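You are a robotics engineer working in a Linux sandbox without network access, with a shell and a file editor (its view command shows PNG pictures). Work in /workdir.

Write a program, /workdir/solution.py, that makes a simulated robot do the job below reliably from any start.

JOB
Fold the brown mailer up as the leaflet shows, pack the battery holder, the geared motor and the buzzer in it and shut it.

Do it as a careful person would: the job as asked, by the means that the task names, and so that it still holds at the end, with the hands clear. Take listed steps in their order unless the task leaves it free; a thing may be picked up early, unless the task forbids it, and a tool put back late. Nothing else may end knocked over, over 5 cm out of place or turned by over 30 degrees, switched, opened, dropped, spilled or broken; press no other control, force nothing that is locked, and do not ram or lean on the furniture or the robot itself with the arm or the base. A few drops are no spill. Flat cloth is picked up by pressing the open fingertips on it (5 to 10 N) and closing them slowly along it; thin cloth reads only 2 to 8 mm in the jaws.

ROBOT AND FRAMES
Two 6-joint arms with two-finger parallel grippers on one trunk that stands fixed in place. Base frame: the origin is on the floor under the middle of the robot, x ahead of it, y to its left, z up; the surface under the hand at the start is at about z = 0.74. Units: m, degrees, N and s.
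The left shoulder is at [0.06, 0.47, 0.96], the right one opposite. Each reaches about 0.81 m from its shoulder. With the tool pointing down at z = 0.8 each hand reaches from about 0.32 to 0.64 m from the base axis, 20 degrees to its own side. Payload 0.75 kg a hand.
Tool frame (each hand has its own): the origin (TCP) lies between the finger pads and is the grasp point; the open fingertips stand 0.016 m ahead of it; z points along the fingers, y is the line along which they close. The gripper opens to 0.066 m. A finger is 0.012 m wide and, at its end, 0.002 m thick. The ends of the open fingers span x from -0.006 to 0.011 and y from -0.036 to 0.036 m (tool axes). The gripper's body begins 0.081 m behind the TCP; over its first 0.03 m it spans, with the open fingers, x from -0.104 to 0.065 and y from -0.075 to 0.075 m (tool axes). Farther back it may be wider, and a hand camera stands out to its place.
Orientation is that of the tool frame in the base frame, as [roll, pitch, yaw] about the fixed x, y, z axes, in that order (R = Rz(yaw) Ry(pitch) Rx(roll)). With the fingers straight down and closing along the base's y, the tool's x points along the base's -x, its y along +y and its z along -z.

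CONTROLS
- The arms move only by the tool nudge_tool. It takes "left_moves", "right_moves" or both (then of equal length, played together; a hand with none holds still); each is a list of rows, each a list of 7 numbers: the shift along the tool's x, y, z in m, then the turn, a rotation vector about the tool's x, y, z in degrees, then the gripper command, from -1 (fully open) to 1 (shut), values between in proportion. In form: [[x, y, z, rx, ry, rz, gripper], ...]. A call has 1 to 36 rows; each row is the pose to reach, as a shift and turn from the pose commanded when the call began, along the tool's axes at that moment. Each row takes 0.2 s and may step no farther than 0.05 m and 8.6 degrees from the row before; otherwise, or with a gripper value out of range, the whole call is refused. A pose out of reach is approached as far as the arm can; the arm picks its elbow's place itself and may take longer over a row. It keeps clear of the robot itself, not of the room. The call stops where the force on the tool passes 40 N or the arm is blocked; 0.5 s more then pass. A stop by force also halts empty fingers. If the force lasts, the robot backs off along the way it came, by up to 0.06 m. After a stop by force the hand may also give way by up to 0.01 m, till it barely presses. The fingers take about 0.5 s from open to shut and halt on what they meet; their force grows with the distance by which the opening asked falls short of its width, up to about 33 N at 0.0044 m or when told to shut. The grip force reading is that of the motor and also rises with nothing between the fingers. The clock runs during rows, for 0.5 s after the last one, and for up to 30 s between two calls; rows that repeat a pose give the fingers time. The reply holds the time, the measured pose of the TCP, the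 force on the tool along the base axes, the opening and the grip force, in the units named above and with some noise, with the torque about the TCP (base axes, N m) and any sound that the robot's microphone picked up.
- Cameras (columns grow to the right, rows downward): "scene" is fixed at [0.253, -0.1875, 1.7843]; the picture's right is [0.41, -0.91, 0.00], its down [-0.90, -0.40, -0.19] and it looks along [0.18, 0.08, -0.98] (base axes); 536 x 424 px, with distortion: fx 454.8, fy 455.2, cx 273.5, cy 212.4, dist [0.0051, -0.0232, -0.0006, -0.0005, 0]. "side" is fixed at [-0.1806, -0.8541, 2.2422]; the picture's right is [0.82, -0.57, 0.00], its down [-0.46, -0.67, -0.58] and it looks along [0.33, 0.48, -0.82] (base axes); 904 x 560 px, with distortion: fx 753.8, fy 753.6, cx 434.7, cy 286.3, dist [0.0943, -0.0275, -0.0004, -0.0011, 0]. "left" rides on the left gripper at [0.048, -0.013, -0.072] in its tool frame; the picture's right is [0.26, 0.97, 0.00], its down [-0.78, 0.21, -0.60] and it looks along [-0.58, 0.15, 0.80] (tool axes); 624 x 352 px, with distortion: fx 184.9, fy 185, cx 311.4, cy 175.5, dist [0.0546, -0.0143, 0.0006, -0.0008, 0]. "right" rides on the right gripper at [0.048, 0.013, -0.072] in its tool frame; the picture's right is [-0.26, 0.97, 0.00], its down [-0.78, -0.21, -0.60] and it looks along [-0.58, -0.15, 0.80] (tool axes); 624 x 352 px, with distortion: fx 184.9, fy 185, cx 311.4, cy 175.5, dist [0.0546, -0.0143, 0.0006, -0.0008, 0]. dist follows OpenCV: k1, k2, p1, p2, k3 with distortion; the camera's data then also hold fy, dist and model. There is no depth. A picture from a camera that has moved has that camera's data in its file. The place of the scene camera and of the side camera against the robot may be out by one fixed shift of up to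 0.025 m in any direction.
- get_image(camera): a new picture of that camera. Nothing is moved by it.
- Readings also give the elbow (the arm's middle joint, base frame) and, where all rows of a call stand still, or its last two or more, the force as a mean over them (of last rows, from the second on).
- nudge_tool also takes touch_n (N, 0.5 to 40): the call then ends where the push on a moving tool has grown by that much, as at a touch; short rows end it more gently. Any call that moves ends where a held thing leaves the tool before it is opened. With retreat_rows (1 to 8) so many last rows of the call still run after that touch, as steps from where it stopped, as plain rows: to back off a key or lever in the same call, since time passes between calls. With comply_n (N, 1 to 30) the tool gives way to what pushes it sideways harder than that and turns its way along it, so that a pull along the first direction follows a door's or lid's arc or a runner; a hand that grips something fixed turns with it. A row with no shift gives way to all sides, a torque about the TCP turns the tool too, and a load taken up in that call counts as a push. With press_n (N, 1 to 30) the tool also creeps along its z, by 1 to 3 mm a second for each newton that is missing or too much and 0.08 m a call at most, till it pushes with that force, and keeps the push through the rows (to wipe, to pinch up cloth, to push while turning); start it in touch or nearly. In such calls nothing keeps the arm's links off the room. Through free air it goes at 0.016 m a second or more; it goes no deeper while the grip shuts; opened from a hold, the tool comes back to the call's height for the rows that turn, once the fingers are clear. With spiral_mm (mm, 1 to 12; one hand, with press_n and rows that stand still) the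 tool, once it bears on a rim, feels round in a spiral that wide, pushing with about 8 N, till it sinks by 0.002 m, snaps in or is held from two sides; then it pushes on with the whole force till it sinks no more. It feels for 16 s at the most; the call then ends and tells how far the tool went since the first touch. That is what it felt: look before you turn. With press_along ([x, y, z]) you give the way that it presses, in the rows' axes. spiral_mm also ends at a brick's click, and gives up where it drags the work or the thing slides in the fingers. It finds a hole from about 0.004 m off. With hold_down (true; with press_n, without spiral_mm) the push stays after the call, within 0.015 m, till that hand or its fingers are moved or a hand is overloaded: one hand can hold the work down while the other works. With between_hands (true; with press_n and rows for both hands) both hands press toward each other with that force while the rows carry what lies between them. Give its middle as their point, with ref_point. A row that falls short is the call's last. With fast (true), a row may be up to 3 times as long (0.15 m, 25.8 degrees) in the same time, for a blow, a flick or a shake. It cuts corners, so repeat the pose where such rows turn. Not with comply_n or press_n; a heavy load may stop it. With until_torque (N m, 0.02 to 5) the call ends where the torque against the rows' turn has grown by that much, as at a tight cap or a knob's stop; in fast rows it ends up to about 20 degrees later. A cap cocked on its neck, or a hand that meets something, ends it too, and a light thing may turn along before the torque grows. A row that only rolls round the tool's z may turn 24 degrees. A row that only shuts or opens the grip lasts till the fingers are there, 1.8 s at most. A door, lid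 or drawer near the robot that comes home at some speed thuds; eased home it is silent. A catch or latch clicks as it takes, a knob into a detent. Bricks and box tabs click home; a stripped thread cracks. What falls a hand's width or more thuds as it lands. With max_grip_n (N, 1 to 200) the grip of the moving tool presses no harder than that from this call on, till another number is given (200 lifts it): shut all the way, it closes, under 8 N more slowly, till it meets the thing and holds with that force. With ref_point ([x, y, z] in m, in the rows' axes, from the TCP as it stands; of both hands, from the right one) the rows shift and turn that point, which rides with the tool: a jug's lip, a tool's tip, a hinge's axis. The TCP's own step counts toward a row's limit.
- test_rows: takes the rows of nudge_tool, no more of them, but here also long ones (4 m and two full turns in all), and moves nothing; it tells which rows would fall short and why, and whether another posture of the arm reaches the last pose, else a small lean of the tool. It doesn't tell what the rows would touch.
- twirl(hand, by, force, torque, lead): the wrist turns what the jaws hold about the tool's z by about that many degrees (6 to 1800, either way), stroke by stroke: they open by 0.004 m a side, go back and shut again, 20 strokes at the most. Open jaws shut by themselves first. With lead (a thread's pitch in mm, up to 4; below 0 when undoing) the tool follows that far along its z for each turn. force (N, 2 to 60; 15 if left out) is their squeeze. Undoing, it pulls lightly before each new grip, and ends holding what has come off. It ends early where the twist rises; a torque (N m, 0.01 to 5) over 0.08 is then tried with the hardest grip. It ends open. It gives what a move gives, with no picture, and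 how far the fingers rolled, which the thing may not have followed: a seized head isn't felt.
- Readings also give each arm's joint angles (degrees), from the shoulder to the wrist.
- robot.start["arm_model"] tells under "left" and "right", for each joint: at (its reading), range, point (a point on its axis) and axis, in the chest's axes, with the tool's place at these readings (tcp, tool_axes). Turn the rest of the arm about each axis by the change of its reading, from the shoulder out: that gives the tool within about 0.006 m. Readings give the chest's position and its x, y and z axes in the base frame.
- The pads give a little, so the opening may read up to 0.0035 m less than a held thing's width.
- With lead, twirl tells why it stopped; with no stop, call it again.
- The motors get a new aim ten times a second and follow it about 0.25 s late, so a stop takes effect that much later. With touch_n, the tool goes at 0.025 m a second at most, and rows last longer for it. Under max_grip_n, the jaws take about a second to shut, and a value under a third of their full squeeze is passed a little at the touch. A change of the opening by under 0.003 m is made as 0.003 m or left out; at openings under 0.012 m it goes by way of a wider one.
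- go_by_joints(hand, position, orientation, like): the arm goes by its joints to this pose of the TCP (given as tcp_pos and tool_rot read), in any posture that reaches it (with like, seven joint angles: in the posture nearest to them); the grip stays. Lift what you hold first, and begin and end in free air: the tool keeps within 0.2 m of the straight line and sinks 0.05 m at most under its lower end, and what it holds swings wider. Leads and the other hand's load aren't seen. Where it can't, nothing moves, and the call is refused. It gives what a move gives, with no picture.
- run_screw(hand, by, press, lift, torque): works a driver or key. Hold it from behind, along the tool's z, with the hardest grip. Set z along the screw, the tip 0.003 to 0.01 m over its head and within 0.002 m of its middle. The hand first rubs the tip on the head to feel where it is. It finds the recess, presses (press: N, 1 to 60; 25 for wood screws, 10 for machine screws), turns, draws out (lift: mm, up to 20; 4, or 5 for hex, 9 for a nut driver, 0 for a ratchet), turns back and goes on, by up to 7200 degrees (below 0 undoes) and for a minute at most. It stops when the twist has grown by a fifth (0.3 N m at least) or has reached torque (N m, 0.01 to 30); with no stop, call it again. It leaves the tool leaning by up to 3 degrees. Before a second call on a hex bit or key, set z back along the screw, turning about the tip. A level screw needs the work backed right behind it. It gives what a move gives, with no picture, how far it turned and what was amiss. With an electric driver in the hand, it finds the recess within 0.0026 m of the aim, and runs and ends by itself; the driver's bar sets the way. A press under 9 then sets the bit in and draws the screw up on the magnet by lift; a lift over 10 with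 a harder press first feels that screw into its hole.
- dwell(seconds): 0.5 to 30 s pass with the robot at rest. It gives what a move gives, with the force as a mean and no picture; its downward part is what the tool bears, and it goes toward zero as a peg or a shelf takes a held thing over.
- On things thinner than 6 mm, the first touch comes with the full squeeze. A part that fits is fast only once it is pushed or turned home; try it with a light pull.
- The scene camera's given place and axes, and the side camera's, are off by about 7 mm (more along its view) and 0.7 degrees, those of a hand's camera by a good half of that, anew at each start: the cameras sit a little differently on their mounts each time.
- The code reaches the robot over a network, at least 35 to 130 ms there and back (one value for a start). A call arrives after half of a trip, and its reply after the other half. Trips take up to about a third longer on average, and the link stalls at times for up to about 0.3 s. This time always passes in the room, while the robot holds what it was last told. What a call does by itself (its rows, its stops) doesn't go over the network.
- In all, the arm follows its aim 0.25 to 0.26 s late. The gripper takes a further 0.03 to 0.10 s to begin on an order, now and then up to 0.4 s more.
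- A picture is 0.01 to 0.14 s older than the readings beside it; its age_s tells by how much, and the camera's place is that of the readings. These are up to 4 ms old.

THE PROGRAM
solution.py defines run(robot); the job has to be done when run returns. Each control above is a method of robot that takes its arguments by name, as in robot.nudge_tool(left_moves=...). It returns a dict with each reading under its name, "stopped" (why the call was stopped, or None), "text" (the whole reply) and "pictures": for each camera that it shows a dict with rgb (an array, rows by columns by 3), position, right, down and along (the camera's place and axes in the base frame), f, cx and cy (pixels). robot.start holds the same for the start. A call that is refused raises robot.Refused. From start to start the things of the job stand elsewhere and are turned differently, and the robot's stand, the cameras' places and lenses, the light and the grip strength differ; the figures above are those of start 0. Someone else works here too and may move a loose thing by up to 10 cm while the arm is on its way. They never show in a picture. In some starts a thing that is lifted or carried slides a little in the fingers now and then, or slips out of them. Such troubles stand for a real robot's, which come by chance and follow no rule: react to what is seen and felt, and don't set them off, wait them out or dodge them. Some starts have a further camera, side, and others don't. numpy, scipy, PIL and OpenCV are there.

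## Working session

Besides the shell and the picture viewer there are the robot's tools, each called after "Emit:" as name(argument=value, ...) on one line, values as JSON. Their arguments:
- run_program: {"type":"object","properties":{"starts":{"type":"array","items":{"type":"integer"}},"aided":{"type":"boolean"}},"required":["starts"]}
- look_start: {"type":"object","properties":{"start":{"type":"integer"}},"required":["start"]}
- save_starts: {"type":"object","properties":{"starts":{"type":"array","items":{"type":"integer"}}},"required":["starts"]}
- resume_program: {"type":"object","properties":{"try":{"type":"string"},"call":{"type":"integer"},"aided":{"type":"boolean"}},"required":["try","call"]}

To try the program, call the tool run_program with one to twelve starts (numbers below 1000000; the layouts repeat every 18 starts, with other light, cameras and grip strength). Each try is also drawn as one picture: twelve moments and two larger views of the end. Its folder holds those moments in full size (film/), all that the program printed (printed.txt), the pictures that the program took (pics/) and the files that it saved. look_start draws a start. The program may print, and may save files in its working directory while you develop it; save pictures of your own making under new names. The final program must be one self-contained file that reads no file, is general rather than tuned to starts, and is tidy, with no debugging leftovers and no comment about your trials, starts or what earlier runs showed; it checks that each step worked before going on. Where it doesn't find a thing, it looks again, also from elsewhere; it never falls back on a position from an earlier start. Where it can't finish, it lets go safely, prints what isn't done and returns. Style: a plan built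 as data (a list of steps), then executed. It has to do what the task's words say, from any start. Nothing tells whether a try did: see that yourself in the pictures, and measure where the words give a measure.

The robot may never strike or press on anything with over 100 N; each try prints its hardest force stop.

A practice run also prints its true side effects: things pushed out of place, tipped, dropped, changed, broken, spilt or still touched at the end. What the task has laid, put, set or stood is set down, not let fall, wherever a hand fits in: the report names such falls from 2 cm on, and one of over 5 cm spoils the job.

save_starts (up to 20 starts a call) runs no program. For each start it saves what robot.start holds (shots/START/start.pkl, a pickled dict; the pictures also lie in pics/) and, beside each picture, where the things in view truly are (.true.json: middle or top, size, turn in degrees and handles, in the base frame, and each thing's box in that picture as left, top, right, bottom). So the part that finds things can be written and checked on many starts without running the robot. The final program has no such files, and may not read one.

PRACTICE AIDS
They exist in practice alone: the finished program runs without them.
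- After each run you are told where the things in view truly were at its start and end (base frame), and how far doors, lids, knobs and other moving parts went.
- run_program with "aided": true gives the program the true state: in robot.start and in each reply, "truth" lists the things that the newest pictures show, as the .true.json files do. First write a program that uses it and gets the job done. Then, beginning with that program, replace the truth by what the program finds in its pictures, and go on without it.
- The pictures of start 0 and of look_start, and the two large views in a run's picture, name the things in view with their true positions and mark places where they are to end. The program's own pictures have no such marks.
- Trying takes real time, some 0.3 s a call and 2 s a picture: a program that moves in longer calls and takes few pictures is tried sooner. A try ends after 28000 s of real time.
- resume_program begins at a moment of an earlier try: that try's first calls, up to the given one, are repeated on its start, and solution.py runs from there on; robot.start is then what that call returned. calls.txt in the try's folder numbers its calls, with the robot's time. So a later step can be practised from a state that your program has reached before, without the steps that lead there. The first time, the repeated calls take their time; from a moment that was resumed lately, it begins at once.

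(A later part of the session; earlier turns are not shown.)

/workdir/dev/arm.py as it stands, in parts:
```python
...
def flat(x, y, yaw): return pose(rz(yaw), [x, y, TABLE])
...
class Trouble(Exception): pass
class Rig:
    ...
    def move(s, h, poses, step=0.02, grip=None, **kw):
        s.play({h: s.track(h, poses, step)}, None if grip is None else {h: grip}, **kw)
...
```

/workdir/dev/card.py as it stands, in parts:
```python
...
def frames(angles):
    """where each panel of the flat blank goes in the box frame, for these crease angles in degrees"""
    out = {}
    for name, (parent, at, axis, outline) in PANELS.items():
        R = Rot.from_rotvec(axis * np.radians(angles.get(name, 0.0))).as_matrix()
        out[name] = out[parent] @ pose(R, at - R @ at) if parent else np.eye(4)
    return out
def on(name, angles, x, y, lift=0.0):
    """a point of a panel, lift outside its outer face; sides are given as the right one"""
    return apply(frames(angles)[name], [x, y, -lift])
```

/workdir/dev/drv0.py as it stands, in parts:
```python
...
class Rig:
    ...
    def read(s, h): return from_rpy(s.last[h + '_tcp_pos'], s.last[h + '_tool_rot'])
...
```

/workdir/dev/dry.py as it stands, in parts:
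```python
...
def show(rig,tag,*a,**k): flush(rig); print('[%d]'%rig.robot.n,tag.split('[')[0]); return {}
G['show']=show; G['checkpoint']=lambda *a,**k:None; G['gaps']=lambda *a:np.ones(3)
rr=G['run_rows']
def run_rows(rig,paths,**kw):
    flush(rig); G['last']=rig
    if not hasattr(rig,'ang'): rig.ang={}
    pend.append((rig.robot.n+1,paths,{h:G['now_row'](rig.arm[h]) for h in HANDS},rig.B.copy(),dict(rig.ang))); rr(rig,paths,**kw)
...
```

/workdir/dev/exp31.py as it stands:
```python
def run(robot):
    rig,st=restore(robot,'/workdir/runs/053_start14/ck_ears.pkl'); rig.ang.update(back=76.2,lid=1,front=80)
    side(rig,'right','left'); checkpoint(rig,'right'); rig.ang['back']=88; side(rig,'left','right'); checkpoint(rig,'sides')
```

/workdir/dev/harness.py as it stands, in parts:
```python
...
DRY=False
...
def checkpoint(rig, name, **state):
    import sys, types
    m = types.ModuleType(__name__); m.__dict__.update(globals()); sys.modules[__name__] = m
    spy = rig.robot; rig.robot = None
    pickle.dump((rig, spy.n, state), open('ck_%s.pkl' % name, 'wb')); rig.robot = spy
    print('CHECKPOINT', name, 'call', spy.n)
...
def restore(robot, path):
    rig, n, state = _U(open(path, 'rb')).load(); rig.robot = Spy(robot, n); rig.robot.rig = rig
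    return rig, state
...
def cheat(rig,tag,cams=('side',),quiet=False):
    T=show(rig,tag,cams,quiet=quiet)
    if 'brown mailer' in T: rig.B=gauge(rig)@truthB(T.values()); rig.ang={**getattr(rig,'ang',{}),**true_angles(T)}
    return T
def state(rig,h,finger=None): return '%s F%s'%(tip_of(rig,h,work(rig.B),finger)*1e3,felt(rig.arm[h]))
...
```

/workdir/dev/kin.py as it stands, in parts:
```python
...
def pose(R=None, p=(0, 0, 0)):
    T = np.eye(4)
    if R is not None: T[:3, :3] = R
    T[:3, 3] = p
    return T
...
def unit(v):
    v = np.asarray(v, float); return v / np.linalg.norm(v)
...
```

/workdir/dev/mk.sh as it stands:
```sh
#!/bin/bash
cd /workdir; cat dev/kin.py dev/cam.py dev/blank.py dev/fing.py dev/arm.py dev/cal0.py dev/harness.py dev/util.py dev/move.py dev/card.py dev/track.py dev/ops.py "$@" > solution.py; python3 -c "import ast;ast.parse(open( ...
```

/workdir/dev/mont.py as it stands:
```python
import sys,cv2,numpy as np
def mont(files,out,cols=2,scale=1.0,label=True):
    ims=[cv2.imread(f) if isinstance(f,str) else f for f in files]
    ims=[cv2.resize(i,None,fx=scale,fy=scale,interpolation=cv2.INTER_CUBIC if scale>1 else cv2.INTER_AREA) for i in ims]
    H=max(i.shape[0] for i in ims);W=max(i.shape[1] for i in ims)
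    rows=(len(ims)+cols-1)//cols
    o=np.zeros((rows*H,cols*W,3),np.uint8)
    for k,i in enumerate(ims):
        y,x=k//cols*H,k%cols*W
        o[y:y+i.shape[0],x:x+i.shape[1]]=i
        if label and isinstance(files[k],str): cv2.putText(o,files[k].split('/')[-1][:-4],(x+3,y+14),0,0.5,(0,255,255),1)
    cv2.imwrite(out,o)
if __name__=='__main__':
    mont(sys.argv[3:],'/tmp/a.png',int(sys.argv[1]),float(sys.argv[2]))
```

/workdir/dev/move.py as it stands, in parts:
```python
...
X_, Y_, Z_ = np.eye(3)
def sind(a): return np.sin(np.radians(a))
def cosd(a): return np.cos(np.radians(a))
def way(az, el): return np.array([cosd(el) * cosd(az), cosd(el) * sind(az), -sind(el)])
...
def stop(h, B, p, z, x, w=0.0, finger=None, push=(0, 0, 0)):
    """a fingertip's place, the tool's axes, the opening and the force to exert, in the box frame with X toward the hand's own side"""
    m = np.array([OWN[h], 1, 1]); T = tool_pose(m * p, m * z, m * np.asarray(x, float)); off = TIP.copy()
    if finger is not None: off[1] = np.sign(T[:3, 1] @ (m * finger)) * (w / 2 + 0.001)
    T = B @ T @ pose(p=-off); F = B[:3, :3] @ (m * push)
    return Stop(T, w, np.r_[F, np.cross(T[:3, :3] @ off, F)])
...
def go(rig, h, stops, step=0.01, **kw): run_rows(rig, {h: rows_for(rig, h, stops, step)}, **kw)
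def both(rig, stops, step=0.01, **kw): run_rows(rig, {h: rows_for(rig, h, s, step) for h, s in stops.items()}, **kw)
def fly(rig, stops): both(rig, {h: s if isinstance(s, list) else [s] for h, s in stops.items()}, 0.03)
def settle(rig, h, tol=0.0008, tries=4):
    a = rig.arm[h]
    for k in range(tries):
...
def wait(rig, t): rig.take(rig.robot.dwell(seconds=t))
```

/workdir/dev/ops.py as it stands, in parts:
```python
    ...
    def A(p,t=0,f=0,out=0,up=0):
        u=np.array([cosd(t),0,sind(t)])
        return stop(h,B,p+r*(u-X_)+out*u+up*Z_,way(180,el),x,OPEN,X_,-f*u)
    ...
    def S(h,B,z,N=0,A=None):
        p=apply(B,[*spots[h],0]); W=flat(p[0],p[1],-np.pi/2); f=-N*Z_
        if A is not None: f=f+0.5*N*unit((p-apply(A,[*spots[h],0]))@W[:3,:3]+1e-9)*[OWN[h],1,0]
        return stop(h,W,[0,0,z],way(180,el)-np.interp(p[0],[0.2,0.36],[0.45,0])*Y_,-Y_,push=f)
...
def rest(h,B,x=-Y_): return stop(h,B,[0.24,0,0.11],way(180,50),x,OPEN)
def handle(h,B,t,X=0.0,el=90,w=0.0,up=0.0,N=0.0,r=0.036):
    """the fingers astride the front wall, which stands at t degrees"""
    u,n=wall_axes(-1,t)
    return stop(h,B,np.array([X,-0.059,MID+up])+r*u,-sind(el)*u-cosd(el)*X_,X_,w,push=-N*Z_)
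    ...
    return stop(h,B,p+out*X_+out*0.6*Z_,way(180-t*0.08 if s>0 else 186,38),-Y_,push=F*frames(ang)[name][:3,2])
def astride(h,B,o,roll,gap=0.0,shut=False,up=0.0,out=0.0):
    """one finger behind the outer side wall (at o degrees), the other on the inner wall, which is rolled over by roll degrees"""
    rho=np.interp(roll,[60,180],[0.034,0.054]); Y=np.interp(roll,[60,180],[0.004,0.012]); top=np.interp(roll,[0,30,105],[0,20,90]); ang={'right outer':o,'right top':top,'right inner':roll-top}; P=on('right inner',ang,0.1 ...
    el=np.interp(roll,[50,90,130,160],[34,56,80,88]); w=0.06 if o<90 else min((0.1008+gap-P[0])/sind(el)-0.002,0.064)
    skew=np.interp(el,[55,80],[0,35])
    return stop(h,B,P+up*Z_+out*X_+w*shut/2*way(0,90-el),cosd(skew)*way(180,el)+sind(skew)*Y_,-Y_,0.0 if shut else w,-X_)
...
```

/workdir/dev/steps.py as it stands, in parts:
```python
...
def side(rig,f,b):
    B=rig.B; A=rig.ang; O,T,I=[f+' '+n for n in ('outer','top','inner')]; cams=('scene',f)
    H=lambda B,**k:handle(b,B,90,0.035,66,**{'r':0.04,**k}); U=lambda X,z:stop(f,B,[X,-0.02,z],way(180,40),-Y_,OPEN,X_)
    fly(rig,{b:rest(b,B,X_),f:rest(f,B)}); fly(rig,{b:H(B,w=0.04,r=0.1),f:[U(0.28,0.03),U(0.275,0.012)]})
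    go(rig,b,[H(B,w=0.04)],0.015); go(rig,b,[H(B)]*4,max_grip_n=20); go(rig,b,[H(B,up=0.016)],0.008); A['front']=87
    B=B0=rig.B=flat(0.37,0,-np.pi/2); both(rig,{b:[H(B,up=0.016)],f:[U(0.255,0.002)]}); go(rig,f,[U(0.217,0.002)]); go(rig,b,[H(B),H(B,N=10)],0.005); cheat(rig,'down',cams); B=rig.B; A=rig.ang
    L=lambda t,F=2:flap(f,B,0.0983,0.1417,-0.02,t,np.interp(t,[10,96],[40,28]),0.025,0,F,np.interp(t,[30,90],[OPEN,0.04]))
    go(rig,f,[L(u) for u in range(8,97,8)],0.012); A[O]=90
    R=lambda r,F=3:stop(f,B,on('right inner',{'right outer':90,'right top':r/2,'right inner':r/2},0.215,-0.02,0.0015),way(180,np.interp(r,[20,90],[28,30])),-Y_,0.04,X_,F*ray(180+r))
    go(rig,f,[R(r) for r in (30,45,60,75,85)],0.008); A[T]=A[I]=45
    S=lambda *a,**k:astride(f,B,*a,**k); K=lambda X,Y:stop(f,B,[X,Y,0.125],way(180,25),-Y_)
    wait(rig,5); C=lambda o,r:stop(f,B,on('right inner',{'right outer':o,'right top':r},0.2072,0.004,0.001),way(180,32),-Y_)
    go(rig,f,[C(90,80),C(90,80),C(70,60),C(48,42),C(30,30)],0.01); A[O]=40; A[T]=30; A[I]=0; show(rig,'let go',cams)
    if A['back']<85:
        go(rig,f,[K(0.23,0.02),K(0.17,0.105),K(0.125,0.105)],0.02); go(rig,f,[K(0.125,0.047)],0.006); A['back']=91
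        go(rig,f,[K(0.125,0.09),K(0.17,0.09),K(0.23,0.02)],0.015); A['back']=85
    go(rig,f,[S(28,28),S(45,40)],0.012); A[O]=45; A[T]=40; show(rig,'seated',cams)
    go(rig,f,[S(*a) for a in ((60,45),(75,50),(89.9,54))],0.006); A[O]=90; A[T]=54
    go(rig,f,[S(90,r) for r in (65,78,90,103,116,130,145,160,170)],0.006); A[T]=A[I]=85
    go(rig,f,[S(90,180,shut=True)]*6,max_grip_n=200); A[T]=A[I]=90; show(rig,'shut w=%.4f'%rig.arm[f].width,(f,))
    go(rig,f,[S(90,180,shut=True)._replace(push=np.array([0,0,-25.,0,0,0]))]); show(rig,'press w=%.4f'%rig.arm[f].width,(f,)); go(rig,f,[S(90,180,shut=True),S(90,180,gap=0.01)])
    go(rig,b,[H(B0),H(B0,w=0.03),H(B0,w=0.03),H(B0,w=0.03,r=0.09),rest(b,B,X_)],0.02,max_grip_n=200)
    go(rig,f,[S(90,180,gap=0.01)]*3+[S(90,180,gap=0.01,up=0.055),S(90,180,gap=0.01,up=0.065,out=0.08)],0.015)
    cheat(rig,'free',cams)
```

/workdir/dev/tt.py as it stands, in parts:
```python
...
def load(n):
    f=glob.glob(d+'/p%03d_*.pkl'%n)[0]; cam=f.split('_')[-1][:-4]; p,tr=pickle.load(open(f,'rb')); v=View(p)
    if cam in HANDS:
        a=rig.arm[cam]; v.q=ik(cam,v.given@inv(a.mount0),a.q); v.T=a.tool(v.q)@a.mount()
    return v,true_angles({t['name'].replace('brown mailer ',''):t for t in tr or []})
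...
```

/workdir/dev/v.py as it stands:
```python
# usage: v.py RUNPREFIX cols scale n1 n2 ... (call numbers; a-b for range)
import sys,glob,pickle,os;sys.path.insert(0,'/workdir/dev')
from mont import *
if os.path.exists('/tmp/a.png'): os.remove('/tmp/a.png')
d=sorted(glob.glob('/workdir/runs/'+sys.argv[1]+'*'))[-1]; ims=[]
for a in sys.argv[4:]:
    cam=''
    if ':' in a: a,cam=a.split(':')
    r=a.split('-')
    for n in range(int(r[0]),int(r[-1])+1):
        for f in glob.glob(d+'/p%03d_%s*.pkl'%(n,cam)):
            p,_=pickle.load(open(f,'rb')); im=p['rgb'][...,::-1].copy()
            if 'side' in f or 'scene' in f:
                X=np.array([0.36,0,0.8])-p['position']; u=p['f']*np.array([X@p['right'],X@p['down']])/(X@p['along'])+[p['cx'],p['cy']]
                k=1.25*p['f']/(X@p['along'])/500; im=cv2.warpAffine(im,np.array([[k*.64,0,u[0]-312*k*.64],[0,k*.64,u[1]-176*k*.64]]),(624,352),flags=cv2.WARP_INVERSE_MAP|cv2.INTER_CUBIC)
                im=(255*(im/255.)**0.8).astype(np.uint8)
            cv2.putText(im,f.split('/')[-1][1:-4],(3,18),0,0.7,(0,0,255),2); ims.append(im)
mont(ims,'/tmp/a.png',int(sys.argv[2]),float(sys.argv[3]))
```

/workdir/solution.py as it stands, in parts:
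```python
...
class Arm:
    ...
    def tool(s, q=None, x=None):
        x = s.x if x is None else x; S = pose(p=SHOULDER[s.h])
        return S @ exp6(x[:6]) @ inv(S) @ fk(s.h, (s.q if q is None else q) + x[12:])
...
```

```bash
cd /workdir; sed -i 's/K(0.17,0.105),K(0.125,0.105)/K(0.18,0.117),K(0.125,0.117)/; s/0.2072,0.004,0.001),way(180,32)/0.205,0.004,0.001),way(180,28)/; s/0.215,-0.02,0.0015),way(180,np.interp(r,\[20,90\],\[28,30\]))/0.213,-0.02,0.0015),way(180,28)/' dev/steps.py; dev/mk.sh dev/steps.py dev/exp31.py; python3 dev/dry.py | grep -o "^ *[0-9]*\|[lr].hump:[A-Z]* [-0-9]*" | grep -B1 hump | tr '\n' ' '
```

```text
   175 r.hump:RW -1    177 r.hump:RW -3 --    183 r.hump:RW 3 --    198 l.hump:LW 1 
```

Emit:
resume_program(try="053_start14", call=165, aided=true)

```text
start 14: the program crashed; ended at 530 s after 7 calls; force stops 1, the hardest at 40 N; side effects: homework box front is still touched; picture: runs/054_start14/film.png
truly, at the start (base frame, m): brown mailer middle [0.309, -0.025, 0.741], turned -104.0 degrees; battery holder middle [0.396, 0.338, 0.749], turned 33.0 degrees; brown mailer inside top [0.313, -0.026, 0.743], turned -104.0 degrees; geared motor middle [0.352, -0.459, 0.749], turned 122.0 degrees; buzzer middle [0.489, -0.262, 0.748], turned 80.0 degrees; brown mailer left outer wall middle [0.341, 0.104, 0.741], turned to -0.0 degrees (shut 90.0, open 0.0); brown mailer left back ear middle [0.428, 0.071, 0.741], turned to 0.0 degrees (shut 90.0, open 0.0); brown mailer left wall top middle [0.35, 0.14, 0.741], turned to 0.0 degrees (shut 90.0, open 0.0); brown mailer left front ear middle [0.25, 0.115, 0.741], turned to -0.0 degrees (shut 90.0, open 0.0); brown mailer right back ear middle [0.368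, -0.165, 0.741], turned to 0.0 degrees (shut 90.0, open 0.0); brown mailer back wall middle [0.399, -0.047, 0.741], turned to -0.0 degrees (shut 90.0, open 0.0); brown mailer left inner wall middle [0.359, 0.176, 0.741], turned to 0.0 degrees (shut 90.0, open 0.0); brown mailer right lid wing middle [0.461, -0.179, 0.741], turned to 0.0 degrees (shut 90.0, open 0.0); brown mailer right inner wall middle [0.259, -0.225, 0.741], turned to 0.0 degrees (shut 90.0, open 0.0); brown mailer front wall middle [0.219, -0.002, 0.741], turned to 0.0 degrees (shut 90.0, open 0.0); brown mailer right wall top middle [0.268, -0.189, 0.741], turned to 0.0 degrees (shut 90.0, open 0.0)
truly, at the end (base frame, m): brown mailer middle [0.374, -0.001, 0.751], turned -90.0 degrees; battery holder middle [0.421, 0.413, 0.749], turned 35.0 degrees; brown mailer inside top [0.378, -0.001, 0.751], turned -90.0 degrees; geared motor middle [0.352, -0.459, 0.749], turned 122.0 degrees; buzzer middle [0.489, -0.262, 0.748], turned 80.0 degrees; brown mailer right inner wall middle [0.374, -0.207, 0.752], turned to -0.0 degrees (shut 90.0, open 0.0); brown mailer front wall middle [0.316, 0.0, 0.793], turned to 82.1 degrees (shut 90.0, open 0.0); brown mailer left front ear middle [0.343, 0.092, 0.791], turned to 95.2 degrees (shut 90.0, open 0.0); brown mailer right wall top middle [0.374, -0.17, 0.752], turned to 0.5 degrees (shut 90.0, open 0.0); brown mailer right outer wall middle [0.374, -0.133, 0.751], turned to 0.2 degrees (shut 90.0, open 0.0); brown mailer left back ear middle [0.421, 0.093, 0.782], turned to 92.6 degrees (shut 90.0, open 0.0); brown mailer left outer wall middle [0.375, 0.132, 0.75], turned to 0.8 degrees (shut 90.0, open 0.0); brown mailer right front ear middle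 [0.342, -0.092, 0.792], turned to 97.7 degrees (shut 90.0, open 0.0); brown mailer back wall middle [0.446, -0.001, 0.774], turned to 75.9 degrees (shut 90.0, open 0.0); brown mailer right back ear middle [0.42, -0.094, 0.783], turned to 93.0 degrees (shut 90.0, open 0.0); brown mailer left wall top middle [0.375, 0.169, 0.75], turned to 0.5 degrees (shut 90.0, open 0.0)
truly, parts that move: brown mailer left outer wall turns from 90 (shut) to 0 (open) degrees: -0 at the start, -0 to 0.8 on the way, 0.8 at the end; brown mailer left back ear turns from 90 (shut) to 0 (open) degrees: 0 at the start, -13.5 to 154.5 on the way, 92.6 at the end; brown mailer left wall top turns from 90 (shut) to 0 (open) degrees: 0 at the start, 0 to 0.5 on the way, 0.5 at the end; brown mailer left front ear turns from 90 (shut) to 0 (open) degrees: -0 at the start, -28.8 to 158.7 on the way, 95.2 at the end; brown mailer right back ear turns from 90 (shut) to 0 (open) degrees: 0 at the start, -13.5 to 155.3 on the way, 93 at the end; brown mailer back wall turns from 90 (shut) to 0 (open) degrees: -0 at the start, -0 to 83.7 on the way, 75.9 at the end; brown mailer left inner wall turns from 90 (shut) to 0 (open) degrees: 0 at the start, 0 to 0 on the way, -0 at the end; brown mailer right lid wing turns from 90 (shut) to 0 (open) degrees: 0 at the start, 0 to 1.5 on the way, 1.4 at the end
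   [172] stopped in row 4 (right hand): the force on the tool passed its limit at 40 N (the readings are from after the stop); the commanded pose is now the measured one
Traceback (most recent call last):
  File "solution.py", line 755, in run
    side(rig,'right','left'); checkpoint(rig,'right'); rig.ang['back']=88; side(rig,'left','right'); checkpoint(rig,'sides')
    ~~~~^^^^^^^^^^^^^^^^^^^^
  File "solution.py", line 734, in side
    B=B0=rig.B=flat(0.37,0,-np.pi/2); both(rig,{b:[H(B,up=0.016)],f:[U(0.255,0.002)]}); go(rig,f,[U(0.217,0.002)]); go(rig,b,[H(B),H(B,N=10)],0.005); cheat(rig,'down',cams); B=rig.B; A=rig.ang
                                                                                        ~~^^^^^^^^^^^^^^^^^^^^^^^^
  File "solution.py", line 466, in go
    def go(rig, h, stops, step=0.01, **kw): run_rows(rig, {h: rows_for(rig, h, stops, step)}, **kw)
                                            ~~~~~~~~^^^^^^^^^^^^^^^^^^^^^^^^^^^^^^^^^^^^^^^^^^^^^^^
  File "solution.py", line 465, in run_rows
    if rig.reply['stopped'] or 'out of reach' in rig.reply['text']: raise Trouble(rig.reply['stopped'] or 'short')
                                                                    ^^^^^^^^^^^^^^^^^^^^^^^^^^^^^^^^^^^^^^^^^^^^^^
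<run_path>.Trouble: stopped in row 4 (right hand): the force on the tool passed its limit at 40 N (the readings are from after the stop); the commanded pose is now the measured one
```

```bash
cd /workdir; cat dev/lg.py | head -20; grep -A8 "^\[17[012]\]" runs/054_start14/texts.txt | grep -v "joint\|elbow" | cut -c1-200 | head -5; python3 - <<'EOF'
import pickle,numpy as np
G={'__name__':'sol'}; exec(open('/workdir/solution.py').read(),G)
class F: start={}; Refused=Exception
rig,st=G['restore'](F(),'/workdir/runs/053_start14/ck_ears.pkl')
for e in pickle.load(open('/workdir/runs/054_start14/log.pkl','rb')):
    d=e['right']; a=rig.arm['right']; q=G['ik']('right',G['from_rpy'](d['pos'],d['rot']),G['q_read']('right',d['q']))
    out=[]
    for qq in (d['aim'],q):
        T=a.tool(qq); P=[G['apply'](T,[0.0035,s*0.034,0.0153]) for s in (1,-1)]; out.append(min(P,key=lambda p:p[2])*1e3-[0,0,740])
    print(d['n'],out[0],out[1],d['f'],np.degrees(q-d['aim']).round(2).tolist(),np.degrees(q).round())
print(np.degrees(a.bias).round(2).tolist())
EOF
```

```text
# usage: lg.py RUN ck hand [finger +1/-1/0] : tip aim vs read per nudge call in own-side box coords
import sys,glob,os
d=sorted(glob.glob('/workdir/runs/'+sys.argv[1]+'*'))[-1]
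exec(open('/workdir/solution.py').read())
class F: start={}; Refused=None
rig,st=restore(F(),glob.glob('/workdir/runs/'+sys.argv[2])[0]); B=st.get('B',getattr(rig,'B',None)); h=sys.argv[3]; a=rig.arm[h]; m=np.array([OWN[h],1,1]); w=float(sys.argv[4])
last=None
for i,l in enumerate(pickle.load(open(d+'/log.pkl','rb'))):
    l=l[h]
    if last is not None and np.allclose(last,l['cmd']): continue
    last=l['cmd']; q=ik(h,from_rpy(l['pos'],l['rot']),q_read(h,l['q']))
    def tip(q):
        T=inv(B)@a.tool(q); off=TIP.copy(); off[1]=np.sign(T[:3,1]@(m*X_))*w*1e-3; return m*apply(T,off)*1e3
    print(l.get('n',i),'aim',tip(l['aim']),'is',tip(q),'F',l['f'])
[170] clock: 527.4
left_tcp_pos: [0.2895, 0.0336, 0.8114]
left_tool_rot: [178.7, 24.3, 90.8]
left_ft_force: [-0.7, -0.2, -6.4]
left_torque: [-0.17, -0.1, 0.16]
166 [ 349.4 -265.4   88.1] [ 348.9 -265.    84.1] [5.9, 2.8, -5.4] [0.05, 0.84, -0.21, 0.12, 0.05, -0.43] [ 18.  11. 129.  59.  42. -33.]
167 [ 329.5 -274.6   12. ] [ 331.2 -273.8   11. ] [-4.0, -1.7, 3.5] [0.03, 0.42, -0.41, 0.12, 0.11, -0.15] [ 12.  27. 136.  84.  46. -70.]
168 [ 329.5 -274.6   12. ] [ 331.4 -273.7   10.9] [-4.0, -1.4, 3.5] [0.04, 0.46, -0.46, 0.12, 0.11, -0.13] [ 12.  27. 135.  84.  46. -70.]
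169 [ 329.5 -274.6   12. ] [ 331.4 -273.6   10.9] [-4.1, -1.4, 4.5] [0.06, 0.46, -0.46, 0.14, 0.1, -0.12] [ 12.  27. 135.  84.  46. -70.]
170 [ 329.5 -274.6   12. ] [ 331.4 -273.6   10.9] [-3.6, -0.8, 4.9] [0.06, 0.46, -0.46, 0.14, 0.1, -0.12] [ 12.  27. 135.  84.  46. -70.]
171 [ 350. -255.    2.] [ 351.2 -254.1    1.4] [-7.6, -4.1, 8.1] [-0.03, 0.39, -0.69, -0.65, 0.25, 1.55] [ 15.  30. 130.  85.  45. -66.]
172 [ 350. -217.    2.] [ 360.1 -239.9    1.5] [5.2, 5.0, -2.7] [-4.67, 0.25, 0.27, -1.88, 1.58, 0.34] [ 17.  31. 129.  88.  44. -65.]
[0.13, 0.51, -0.38, 0.0, 0.18, 0.0]
```

```bash
cd /workdir; python3 - <<'EOF'
s=open('/workdir/dev/move.py').read()
s=s.replace("def fly(rig, stops): both(","def fly(rig, stops):\n    for h in stops: rig.arm[h].bias = np.zeros(6)\n    both(")
open('/workdir/dev/move.py','w').write(s)
s=open('/workdir/dev/steps.py').read()
s=s.replace("up=0.016","up=0.024").replace("U(0.255,0.002)","U(0.255,0.007)").replace("go(rig,f,[U(0.217,0.002)]); go(rig,b,[H(B),H(B,N=10)],0.005)","go(rig,f,[U(0.22,0.007)]); go(rig,b,[H(B),H(B,N=10)],0.005)")
open('/workdir/dev/steps.py','w').write(s)
EOF
dev/mk.sh dev/steps.py dev/exp31.py; python3 dev/dry.py | head -5
```

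```text
   169  l.fin-:front -4@0.3
   171  l.tip-:front -2@1.0
   173  l.fin-:front -4@0.1
[173] down
   174  l.fin-:front -3@0.0 r.fin-:RI -5@0.0
```

Emit:
resume_program(try="053_start14", call=165, aided=true)

```text
start 14: the program ran to its end; ended at 649 s after 63 calls; force stops 0; side effects: homework box left side is still touched; homework box left inner is still touched; picture: runs/055_start14/film.png
truly, at the start (base frame, m): brown mailer middle [0.309, -0.025, 0.741], turned -104.0 degrees; battery holder middle [0.396, 0.338, 0.749], turned 33.0 degrees; brown mailer inside top [0.313, -0.026, 0.743], turned -104.0 degrees; geared motor middle [0.352, -0.459, 0.749], turned 122.0 degrees; buzzer middle [0.489, -0.262, 0.748], turned 80.0 degrees; brown mailer left outer wall middle [0.341, 0.104, 0.741], turned to -0.0 degrees (shut 90.0, open 0.0); brown mailer left back ear middle [0.428, 0.071, 0.741], turned to 0.0 degrees (shut 90.0, open 0.0); brown mailer left wall top middle [0.35, 0.14, 0.741], turned to 0.0 degrees (shut 90.0, open 0.0); brown mailer left front ear middle [0.25, 0.115, 0.741], turned to -0.0 degrees (shut 90.0, open 0.0); brown mailer right back ear middle [0.368, -0.165, 0.741], turned to 0.0 degrees (shut 90.0, open 0.0); brown mailer back wall middle [0.399, -0.047, 0.741], turned to -0.0 degrees (shut 90.0, open 0.0); brown mailer left inner wall middle [0.359, 0.176, 0.741], turned to 0.0 degrees (shut 90.0, open 0.0); brown mailer right lid wing middle [0.461, -0.179, 0.741], turned to 0.0 degrees (shut 90.0, open 0.0); brown mailer right inner wall middle [0.259, -0.225, 0.741], turned to 0.0 degrees (shut 90.0, open 0.0); brown mailer front wall middle [0.219, -0.002, 0.741], turned to 0.0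 degrees (shut 90.0, open 0.0); brown mailer right wall top middle [0.268, -0.189, 0.741], turned to 0.0 degrees (shut 90.0, open 0.0)
truly, at the end (base frame, m): brown mailer middle [0.386, 0.106, 0.764], turned -87.0 degrees; battery holder middle [0.421, 0.413, 0.749], turned 35.0 degrees; brown mailer inside top [0.39, 0.106, 0.765], turned -87.0 degrees; geared motor middle [0.352, -0.459, 0.749], turned 122.0 degrees; buzzer middle [0.489, -0.262, 0.748], turned 80.0 degrees; brown mailer left inner wall middle [0.383, 0.171, 0.825], turned to 109.4 degrees (shut 90.0, open 0.0); brown mailer left outer wall middle [0.382, 0.195, 0.819], turned to 89.3 degrees (shut 90.0, open 0.0); brown mailer left wall top middle [0.382, 0.185, 0.854], turned to 38.0 degrees (shut 90.0, open 0.0); brown mailer left back ear middle [0.422, 0.192, 0.821], turned to 89.4 degrees (shut 90.0, open 0.0); brown mailer left front ear middle [0.341, 0.189, 0.822], turned to 89.3 degrees (shut 90.0, open 0.0); brown mailer back wall middle [0.452, 0.102, 0.796], turned to 78.0 degrees (shut 90.0, open 0.0); brown mailer left lid wing middle [0.467, 0.192, 0.909], turned to 0.0 degrees (shut 90.0, open 0.0); brown mailer front wall middle [0.32, 0.096, 0.796], turned to 76.8 degrees (shut 90.0, open 0.0); brown mailer lid middle [0.472, 0.083, 0.883], turned to -0.1 degrees (shut 90.0, open 0.0); brown mailer right front ear middle [0.35, 0.006, 0.78], turned to 94.7 degrees (shut 90.0, open 0.0); brown mailer right back ear middle [0.43, 0.007, 0.779], turned to 89.3 degrees (shut 90.0, open 0.0)
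truly, parts that move: brown mailer left outer wall turns from 90 (shut) to 0 (open) degrees: -0 at the start, -0 to 94.7 on the way, 89.3 at the end; brown mailer left back ear turns from 90 (shut) to 0 (open) degrees: 0 at the start, 0 to 117.9 on the way, 89.4 at the end; brown mailer left wall top turns from 90 (shut) to 0 (open) degrees: 0 at the start, 0 to 59.3 on the way, 38 at the end; brown mailer left front ear turns from 90 (shut) to 0 (open) degrees: -0 at the start, -0 to 110 on the way, 89.3 at the end; brown mailer right back ear turns from 90 (shut) to 0 (open) degrees: 0 at the start, 0 to 98.4 on the way, 89.3 at the end; brown mailer back wall turns from 90 (shut) to 0 (open) degrees: -0 at the start, -0 to 91.2 on the way, 78 at the end; brown mailer left inner wall turns from 90 (shut) to 0 (open) degrees: 0 at the start, 0 to 113.6 on the way, 109.4 at the end; brown mailer right lid wing turns from 90 (shut) to 0 (open) degrees: 0 at the start, -1.5 to 1.4 on the way, 0.8 at the end
[175] down: M[0.378, 0.001, 0.742] -90.0 t0 Bk=76 F=90 LBE=93 LFE=95 RBE=93 RFE=98 RIW=2 ROW=6 RWT=3
[181] let go: M[0.378, 0.001, 0.741] -90.0 t0 RIW=4 RLW=-2 ROW=50 RWT=36
[187] seated: M[0.377, 0.001, 0.742] -90.0 t0 Bk=84 RLW=1
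[191] shut w=0.0191: M[0.379, 0.004, 0.741] -89.0 t0 RBE=90 RFE=90 RIW=80 ROW=89 RWT=86
[193] press w=0.0186:  RIW=82 RWT=85
[198] free: M[0.375, -0.045, 0.741] -85.0 t0 Bk=83 RIW=109 RWT=69
CHECKPOINT right call 198
[208] down: M[0.387, 0.007, 0.75] -88.0 t8 F=76 LIW=1 LOW=4 LWT=2 RFE=86 RIW=75 ROW=63 RWT=35
[214] let go: M[0.388, 0.007, 0.748] -88.0 t6 F=73 LIW=14 LOW=53 LWT=33 RFE=92 RIW=82 ROW=65 RWT=28
[217] seated:  
[221] shut w=0.0325: M[0.392, 0.005, 0.747] -87.0 t5 Bk=77 LBE=90 LFE=89 LIW=112 LOW=90 LWT=34 RFE=95 RWT=29
[223] press w=0.0299: M[0.393, 0.005, 0.747] -87.0 t5 LIW=114 LWT=37 RIW=80 RWT=30
[228] free: M[0.386, 0.106, 0.764] -87.0 t13 Bk=78 F=77 LIW=109 LWT=38
CHECKPOINT sides call 228
```

```bash
cd /workdir; python3 - <<'EOF'
s=open('/workdir/dev/ops.py').read()
s=s.replace("def astride(h,B,o,roll,gap=0.0,shut=False,up=0.0,out=0.0):","def astride(h,B,o,roll,gap=0.0,shut=False,up=0.0,out=0.0,lean=0.0):")
s=s.replace("el=np.interp(roll,[50,90,130,160],[34,56,80,88]);","el=np.interp(roll,[50,90,130,160],[34,56,82,96])-lean;")
open('/workdir/dev/ops.py','w').write(s)
s=open('/workdir/dev/steps.py').read()
i=s.index("    go(rig,f,[S(90,r) for r in (65"); 
s=s[:i]+'''    go(rig,f,[S(90,r) for r in (65,78,90,103,116,130,145,160,166)],0.006); A[T]=A[I]=83; show(rig,'rolled w=%.4f'%rig.arm[f].width,(f,)); checkpoint(rig,'rolled'+f,B0=B0); lock(rig,f,b,B0)
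def lock(rig,f,b,B0):
    B=rig.B; A=rig.ang; O,T,I=[f+' '+n for n in ('outer','top','inner')]; cams=('scene',f); S=lambda *a,**k:astride(f,B,*a,**k); H=lambda B,**k:handle(b,B,90,0.035,66,**{'r':0.04,**k})
    go(rig,f,[S(90,172,shut=True)]*4,max_grip_n=200); A[T]=A[I]=90; show(rig,'shut w=%.4f'%rig.arm[f].width,(f,))
    for lean in (8,16,0,16,0):
        go(rig,f,[S(90,178,shut=True,lean=lean)]*2); heard='click' in rig.reply['text']; show(rig,'lean %d w=%.4f'%(lean,rig.arm[f].width),(f,))
        if heard or DRY and lean==0: break
    else: raise Trouble('no click')
    G=lambda **k:S(90,180,gap=0.01,lean=7,**k); go(rig,f,[S(90,180,shut=True,lean=7),G()])
    go(rig,b,[H(B0),H(B0,w=0.03),H(B0,w=0.03),H(B0,w=0.03,r=0.09),rest(b,B,X_)],0.02,max_grip_n=200)
    go(rig,f,[G(),G(up=0.055),G(up=0.065,out=0.08)],0.015)
    cheat(rig,'free',cams)
'''
open('/workdir/dev/steps.py','w').write(s)
EOF
dev/mk.sh dev/steps.py dev/exp31.py; python3 dev/dry.py | grep -o "^ *[0-9]*\|^\[.*\|[lr].\(hump\|cam\|rail\|block\|wrist\)[^ ]* [-0-9]*\|[^ ]*HAND [-0-9]*\|q[35]=[0-9]*\|Trouble.*" | tr -s ' \n' ' '
```

```text
 169 171 173 [173] down 174 175 r.hump:RW -1 177 r.hump:RW -3 [177] let go 179 180 181 [181] seated 182 183 r.hump:RW 3 q5=13 [183] rolled w=0.0225 184 [184] shut w=0.0000 185 [185] lean 8 w=0.0000 186 r.cam:front 3 [186] lean 16 w=0.0000 187 r.cam:front 3 [187] lean 0 w=0.0000 188 r.cam:front 3 189 190 r.cam:front 3 [190] free 191 q5=11 194 195 196 198 [198] down 199 200 l.hump:LW 1 202 [202] let go 203 [203] seated 204 205 q5=14 [205] rolled w=0.0225 206 [206] shut w=0.0000 207 [207] lean 8 w=0.0000 208 l.cam:front 3 [208] lean 16 w=0.0000 209 l.cam:front 3 [209] lean 0 w=0.0000 210 l.cam:front 3 211 212 l.cam:front 3 [212] free 
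```

Emit:
resume_program(try="053_start14", call=165, aided=true)

```text
start 14: the program ran to its end; ended at 649 s after 73 calls; force stops 0; side effects: none; picture: runs/056_start14/film.png
truly, at the start (base frame, m): brown mailer middle [0.309, -0.025, 0.741], turned -104.0 degrees; battery holder middle [0.396, 0.338, 0.749], turned 33.0 degrees; brown mailer inside top [0.313, -0.026, 0.743], turned -104.0 degrees; geared motor middle [0.352, -0.459, 0.749], turned 122.0 degrees; buzzer middle [0.489, -0.262, 0.748], turned 80.0 degrees; brown mailer left outer wall middle [0.341, 0.104, 0.741], turned to -0.0 degrees (shut 90.0, open 0.0); brown mailer left back ear middle [0.428, 0.071, 0.741], turned to 0.0 degrees (shut 90.0, open 0.0); brown mailer left wall top middle [0.35, 0.14, 0.741], turned to 0.0 degrees (shut 90.0, open 0.0); brown mailer left front ear middle [0.25, 0.115, 0.741], turned to -0.0 degrees (shut 90.0, open 0.0); brown mailer right back ear middle [0.368, -0.165, 0.741], turned to 0.0 degrees (shut 90.0, open 0.0); brown mailer back wall middle [0.399, -0.047, 0.741], turned to -0.0 degrees (shut 90.0, open 0.0); brown mailer left inner wall middle [0.359, 0.176, 0.741], turned to 0.0 degrees (shut 90.0, open 0.0); brown mailer right lid wing middle [0.461, -0.179, 0.741], turned to 0.0 degrees (shut 90.0, open 0.0); brown mailer right inner wall middle [0.259, -0.225, 0.741], turned to 0.0 degrees (shut 90.0, open 0.0); brown mailer front wall middle [0.219, -0.002, 0.741], turned to 0.0 degrees (shut 90.0, open 0.0); brown mailer right wall top middle [0.268, -0.189, 0.741], turned to 0.0 degrees (shut 90.0, open 0.0)
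truly, at the end (base frame, m): brown mailer middle [0.375, 0.034, 0.741], turned -93.0 degrees; battery holder middle [0.421, 0.413, 0.749], turned 35.0 degrees; brown mailer inside top [0.379, 0.034, 0.743], turned -93.0 degrees; geared motor middle [0.352, -0.459, 0.749], turned 122.0 degrees; buzzer middle [0.489, -0.262, 0.748], turned 80.0 degrees; brown mailer left wall top middle [0.379, 0.129, 0.81], turned to 81.8 degrees (shut 90.0, open 0.0); brown mailer left lid wing middle [0.44, 0.143, 0.867], turned to 0.0 degrees (shut 90.0, open 0.0); brown mailer left outer wall middle [0.379, 0.132, 0.776], turned to 89.6 degrees (shut 90.0, open 0.0); brown mailer left inner wall middle [0.379, 0.125, 0.777], turned to 97.5 degrees (shut 90.0, open 0.0); brown mailer left back ear middle [0.412, 0.127, 0.774], turned to 89.5 degrees (shut 90.0, open 0.0); brown mailer left front ear middle [0.346, 0.13, 0.774], turned to 89.5 degrees (shut 90.0, open 0.0); brown mailer lid middle [0.435, 0.031, 0.867], turned to 0.2 degrees (shut 90.0, open 0.0); brown mailer back wall middle [0.434, 0.031, 0.776], turned to 89.4 degrees (shut 90.0, open 0.0); brown mailer front wall middle [0.316, 0.037, 0.775], turned to 89.8 degrees (shut 90.0, open 0.0); brown mailer right lid wing middle [0.43, -0.081, 0.867], turned to 0.6 degrees (shut 90.0, open 0.0); brown mailer right wall top middle [0.37, -0.061, 0.81], turned to 79.6 degrees (shut 90.0, open 0.0)
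truly, parts that move: brown mailer left outer wall turns from 90 (shut) to 0 (open) degrees: -0 at the start, -0 to 90.4 on the way, 89.6 at the end; brown mailer left back ear turns from 90 (shut) to 0 (open) degrees: 0 at the start, 0 to 92.7 on the way, 89.5 at the end; brown mailer left wall top turns from 90 (shut) to 0 (open) degrees: 0 at the start, 0 to 98.9 on the way, 81.8 at the end; brown mailer left front ear turns from 90 (shut) to 0 (open) degrees: -0 at the start, -0 to 95.2 on the way, 89.5 at the end; brown mailer right back ear turns from 90 (shut) to 0 (open) degrees: 0 at the start, 0 to 98.4 on the way, 89.5 at the end; brown mailer back wall turns from 90 (shut) to 0 (open) degrees: -0 at the start, -0 to 91.2 on the way, 89.4 at the end; brown mailer left inner wall turns from 90 (shut) to 0 (open) degrees: 0 at the start, 0 to 103.6 on the way, 97.5 at the end; brown mailer right lid wing turns from 90 (shut) to 0 (open) degrees: 0 at the start, -1.4 to 1.4 on the way, 0.6 at the end
[175] down: M[0.379, 0.003, 0.742] -90.0 t0 Bk=76 F=90 LBE=93 LFE=95 RBE=93 RFE=98 RIW=2 ROW=6 RWT=3
[181] let go:  RIW=4 RLW=-1 ROW=50 RWT=36
[187] seated: M[0.378, 0.002, 0.742] -91.0 t0 Bk=84 RLW=1
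[190] rolled w=0.0235: M[0.379, 0.005, 0.741] -90.0 t0 RFE=93 RIW=72 ROW=90 RWT=90
CHECKPOINT rolledright call 190
[192] shut w=0.0090: M[0.38, 0.007, 0.741] -89.0 t0 RBE=90 RFE=90 RIW=107 RWT=73
[194] lean 8 w=0.0084:  
[196] lean 16 w=0.0110: M[0.379, 0.007, 0.742] -89.0 t0 RWT=72
   [197] heard: click, click
[198] lean 0 w=0.0090: M[0.379, 0.006, 0.741] -89.0 t0 RIW=100 RWT=80
[203] free: M[0.377, -0.029, 0.741] -87.0 t0 Bk=88
CHECKPOINT right call 203
[213] down: M[0.377, 0.003, 0.742] -90.0 t0 LIW=3 LOW=6 LWT=3
[219] let go:  LIW=2 LOW=50 LWT=36
[222] seated:  
[225] rolled w=0.0249: M[0.378, 0.001, 0.741] -90.0 t0 LFE=93 LIW=61 LOW=90 LWT=99
CHECKPOINT rolledleft call 225
[227] shut w=0.0186:  LIW=89 LWT=78
[229] lean 8 w=0.0084: M[0.379, -0.001, 0.741] -91.0 t0 LBE=90 LFE=90 LIW=104 LWT=77
[231] lean 16 w=0.0110: M[0.379, -0.001, 0.742] -91.0 t0 
   [232] heard: click, click
[233] lean 0 w=0.0087: M[0.379, -0.001, 0.741] -91.0 t0 LIW=100 LWT=81
[238] free: M[0.375, 0.034, 0.741] -93.0 t0 Bk=89 LIW=98 LWT=82
CHECKPOINT sides call 238
```

```bash
cd /workdir; sed -i 's/G(up=0.055),G(up=0.065,out=0.08)/G(up=0.075),G(up=0.085,out=0.08)/' dev/steps.py; python3 dev/v.py 056 2 0.8 237 238; ls start0 start0/pics; python3 - <<'EOF'
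import json
for t in json.load(open('/workdir/shots/14/pics/000_side.true.json'))['things']:
    if any(k in t['name'] for k in ('tuck','wing','lid','inside','front wall','right inner')): print({k:v for k,v in t.items() if k not in('box',)})
EOF
```

```text
start0:
pics

start0/pics:
000_left.json
000_left.png
000_right.json
000_right.png
000_scene.json
000_scene.png
000_side.json
000_side.png
{'name': 'brown mailer inside', 'top': [0.313, -0.026, 0.743], 'size': [0.152, 0.091], 'yaw': -104.0}
{'name': 'brown mailer right lid wing', 'centre': [0.461, -0.179, 0.741], 'handles': [[0.466, -0.206, 0.741]], 'moves': 'turns', 'axis': [-0.97, 0.24, 0.0], 'pivot': [0.465, -0.154, 0.741], 'now': 0.0, 'shut_open': [90.0, 0.0]}
{'name': 'brown mailer right inner wall', 'centre': [0.259, -0.225, 0.741], 'handles': [[0.253, -0.25, 0.741]], 'moves': 'turns', 'axis': [-0.97, 0.24, 0.0], 'pivot': [0.267, -0.193, 0.741], 'now': 0.0, 'shut_open': [90.0, 0.0]}
{'name': 'brown mailer front wall', 'centre': [0.219, -0.002, 0.741], 'moves': 'turns', 'axis': [0.24, 0.97, 0.0], 'pivot': [0.252, -0.01, 0.741], 'now': 0.0, 'shut_open': [90.0, 0.0]}
```

View /tmp/a.png

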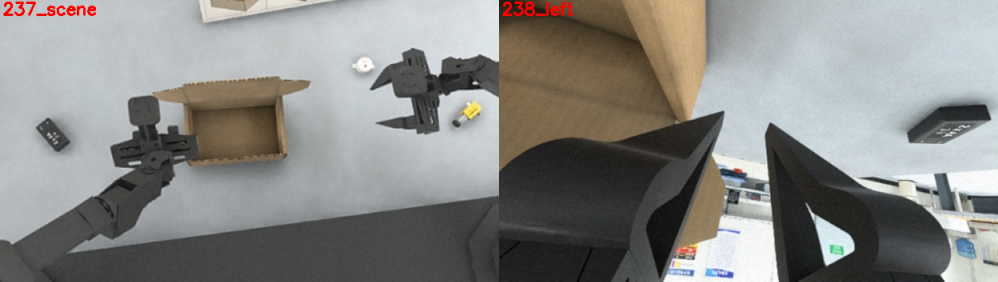

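```bash
cd /workdir
cat > dev/end.py <<'EOF'
def fan(h,B,t,F=0.0,off=0.0,out=0.0):
    """the shut fingers on the outside of a wing that stands at t degrees"""
    ang={'back':90,'lid':F*np.interp(t,[0,20,50,90,150],[0,3,2.5,0,-2]),'right wing':t}
    p=on('right wing',ang,0.133,0.183,np.interp(t,[0,30,90,150],[0.009,0.005,0.0005,0.004])+off)
    return stop(h,B,p+out*X_,way(182-t*0.08,25),-Y_,push=F*frames(ang)['right wing'][:3,2])
def wing(rig,f,b):
    B=rig.B; A=rig.ang; n=f+' wing'; H=lambda B,**k:handle(b,B,90,0.0,84,**{'r':0.038,**k}); G=flat(0.36,0,-np.pi/2)
    fly(rig,{b:rest(b,B,X_),f:rest(f,G)}); fly(rig,{b:[handle(b,B,90,0.12,70,w=0.04,r=0.1)._replace(T=pose(p=[-0.03,0,0])@handle(b,B,90,0.12,70,r=0.1).T),handle(b,B,80,0,84,w=0.04,r=0.1),H(B,w=0.04,r=0.085)]})
    go(rig,b,[H(B,w=0.04)],0.015); go(rig,b,[H(B)]*4,max_grip_n=200); go(rig,b,[H(B,up=0.004),H(G,up=0.004),H(G),H(G,N=18)],0.008); rig.B=G; cheat(rig,'held',('scene',f)); B=rig.B; A=rig.ang
    E=lambda *a:fan(f,B,*a); t0=A.get(n,0); fly(rig,{f:[E(t0,0,0.014,0.05),E(t0,0,0.014)]})
    for t in (50,100,150):
        go(rig,f,[E(u,4) for u in np.linspace(t0,t,5)[1:]],0.008); t0=A[n]=t; show(rig,'%d '%t+state(rig,f),('side',f) if t==50 else (f,))
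    wait(rig,30); go(rig,f,[E(u) for u in (135,120,100,75)]+[E(75,0,0,0.07)],0.02); A[n]=90
    go(rig,b,[H(G),H(G,w=0.03),H(G,w=0.03),H(G,w=0.03,r=0.085),handle(b,G,75,0,84,w=0.04,r=0.1),handle(b,G,75,0.16,70,w=0.04,r=0.1)],0.02); cheat(rig,'free',('scene',f))
def crown(h,B,lid,a,F=0.0,up=0.0,out=0.0):
    """the back of the lower finger on the tuck's edge"""
    p=on('tuck',{'back':90,'lid':lid,'tuck':a},0.068,0.303)+up*Z_+out*X_; d=np.array([0,sind(16),-cosd(16)]); z=-cosd(19)*X_+sind(19)*d; y=unit(d-z*(d@z))
    return stop(h,B,p+0.036*z-0.018*y,z,np.cross(X_,d)*-1,push=F*d)
def tuck(rig,f):
    B=rig.B; A=rig.ang; l0=A['lid']+A['back']-90; a0=A['tuck']; C=lambda *a,**k:crown(f,B,*a,**k)
    fly(rig,{f:[C(l0,a0,up=0.02,out=0.13),C(l0,a0,up=0.015)]}); go(rig,f,[C(l0,a0),C(l0+2,a0+3,8)],0.005); show(rig,'on '+state(rig,f),('side',))
    for a in (45,80,112):
        go(rig,f,[C(np.interp(u,[15,35],[l0+2,l0+9]),u,np.interp(u,[25,70],[11,5.5])) for u in np.linspace(a0,a,5)[1:]],0.006); a0=A['tuck']=a; A['lid']=9; show(rig,'%d '%a+state(rig,f),('side','scene'))
    go(rig,f,[C(l0+5,80,2),C(l0,50),C(l0,50,up=0.03),C(l0,50,up=0.03,out=0.1)],0.015); A['tuck']=57; A['lid']=1; cheat(rig,'free',('side','scene'))
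def ridge(h,B,lid,a,r=0.031,N=0.0,gap=0.0,back=0.0,X=0.02):
    """one fingertip on the lid and the other on the tuck, r from the crease between them"""
    ang={'back':90,'lid':lid,'tuck':a}; P=on('lid',ang,X,0.241-r); Q=on('tuck',ang,X,0.241+r); y=unit(P-Q); d=np.cross(y,X_); z=cosd(45)*d-sind(45)*X_
    return stop(h,B,(P+Q)/2-back*d,z,X_,min(np.linalg.norm(P-Q)+gap,OPEN),push=-N*Z_)
def shut(rig,f):
    B=rig.B; A=rig.ang; l0=A['lid']+A['back']-90; a0=A['tuck']; R=lambda *a,**k:ridge(f,B,*a,**k); cams=('side','scene')
    fly(rig,{f:[R(l0,a0,gap=1,back=0.05,X=0.14),R(l0,a0,gap=1,back=0.035)]}); go(rig,f,[R(l0,a0,gap=1),R(l0+3,a0+5,N=2)],0.008)
    go(rig,f,[R(l0+8,a,N=5) for a in (80,92,104,116)],0.005); A.update(lid=l0+8,tuck=116); show(rig,'gripped %.4f '%rig.arm[f].width+state(rig,f),cams)
    for l in (35,55,70):
        go(rig,f,[R(u,116,N=4) for u in np.linspace(A['lid'],l,4)[1:]],0.006); A['lid']=l; show(rig,'%d '%l+state(rig,f),cams)
    checkpoint(rig,'in')
    go(rig,f,[R(72,100,N=3),R(72,100,gap=0.01,back=0.04)],0.006); cheat(rig,'let go',cams)
    P=lambda l,N=0,up=0:stop(f,B,on('lid',{'back':90,'lid':l},0,0.225)+up*Z_,way(180,65),X_,push=-N*Z_)
    go(rig,f,[P(60,0,0.03)],0.02); go(rig,f,[P(70,2),P(80,4),P(90,5),P(91,15)],0.006); A.update(lid=90,tuck=90); show(rig,'home '+state(rig,f),cams); wait(rig,30)
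    go(rig,f,[P(90),P(90,0,0.08)],0.01); wait(rig,5); cheat(rig,'end',cams)
EOF
cat > dev/exp32.py <<'EOF'
def run(robot):
    rig,st=restore(robot,'/workdir/runs/056_start14/ck_sides.pkl')
    wing(rig,'right','left'); wing(rig,'left','right'); checkpoint(rig,'wings'); fly(rig,{'left':rest('left',rig.B)}); tuck(rig,'right'); checkpoint(rig,'tuck')
    if rig.ang['tuck']>45: shut(rig,'right')
EOF
dev/mk.sh dev/steps.py dev/end.py dev/exp32.py; python3 dev/dry.py
```

```text
   239   q5=12
[243] held
   245  r.tip+:RW -3@0.7
[245] 50 
   246  r.tip+:RW -3@0.1
[246] 100 
   247  r.fin+:RW -4@1.0 l.hump/cam:HAND 6@1.0 r.root+:lid 2@1.0
[247] 150 
   249  l.hump/cam:HAND 9@0.1
   250  l.rail:deck 3@1.0 q5=16
[250] free
   251  l.rail:deck 8@0.1 q5=15
[255] held
   257  l.tip-:LW -3@1.0
[257] 50 
   258  l.tip-:LW -3@0.1
[258] 100 
   259  l.fin-:LW -4@1.0 l.cam/hump:HAND 7@1.0 l.root-:lid 2@1.0
[259] 150 
   262  r.rail:deck 3@1.0 q5=15
[262] free
   263  r.rail:deck 3@0.2
   264   q5=13
   265  r.root-:tuck -1@0.6
[265] on 
   266  r.root-:tuck -1@0.4
[266] 45 
   267  r.root-:tuck -0@0.1
[267] 80 
   268  r.root-:tuck -6@1.0 r.root-:RW -3@1.0
[268] 112 
   269  r.root-:tuck 2@0.1
[269] free
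   270   q3=32
   271  r.tip-:lid -2@1.0 r.fin+:tuck -3@1.0 q3=37
   272  r.fin-:lid -4@0.6 r.fin+:tuck -4@0.2
[272] gripped 0.0354 
[273] 35 
   274   q5=9
[274] 55 Traceback (most recent call last):
  File "/workdir/dev/dry.py", line 55, in <module>
    try: G['run'](Fake())
         ~~~~~~~~^^^^^^^^
  File "<string>", line 803, in run
  File "<string>", line 794, in shut
  File "<string>", line 466, in go
  File "<string>", line 449, in rows_for
  File "<string>", line 444, in line
sol.Trouble: the right hand cannot reach its aim [ 60.9  26.2 121.7 183.3  20.4 125.5]
```

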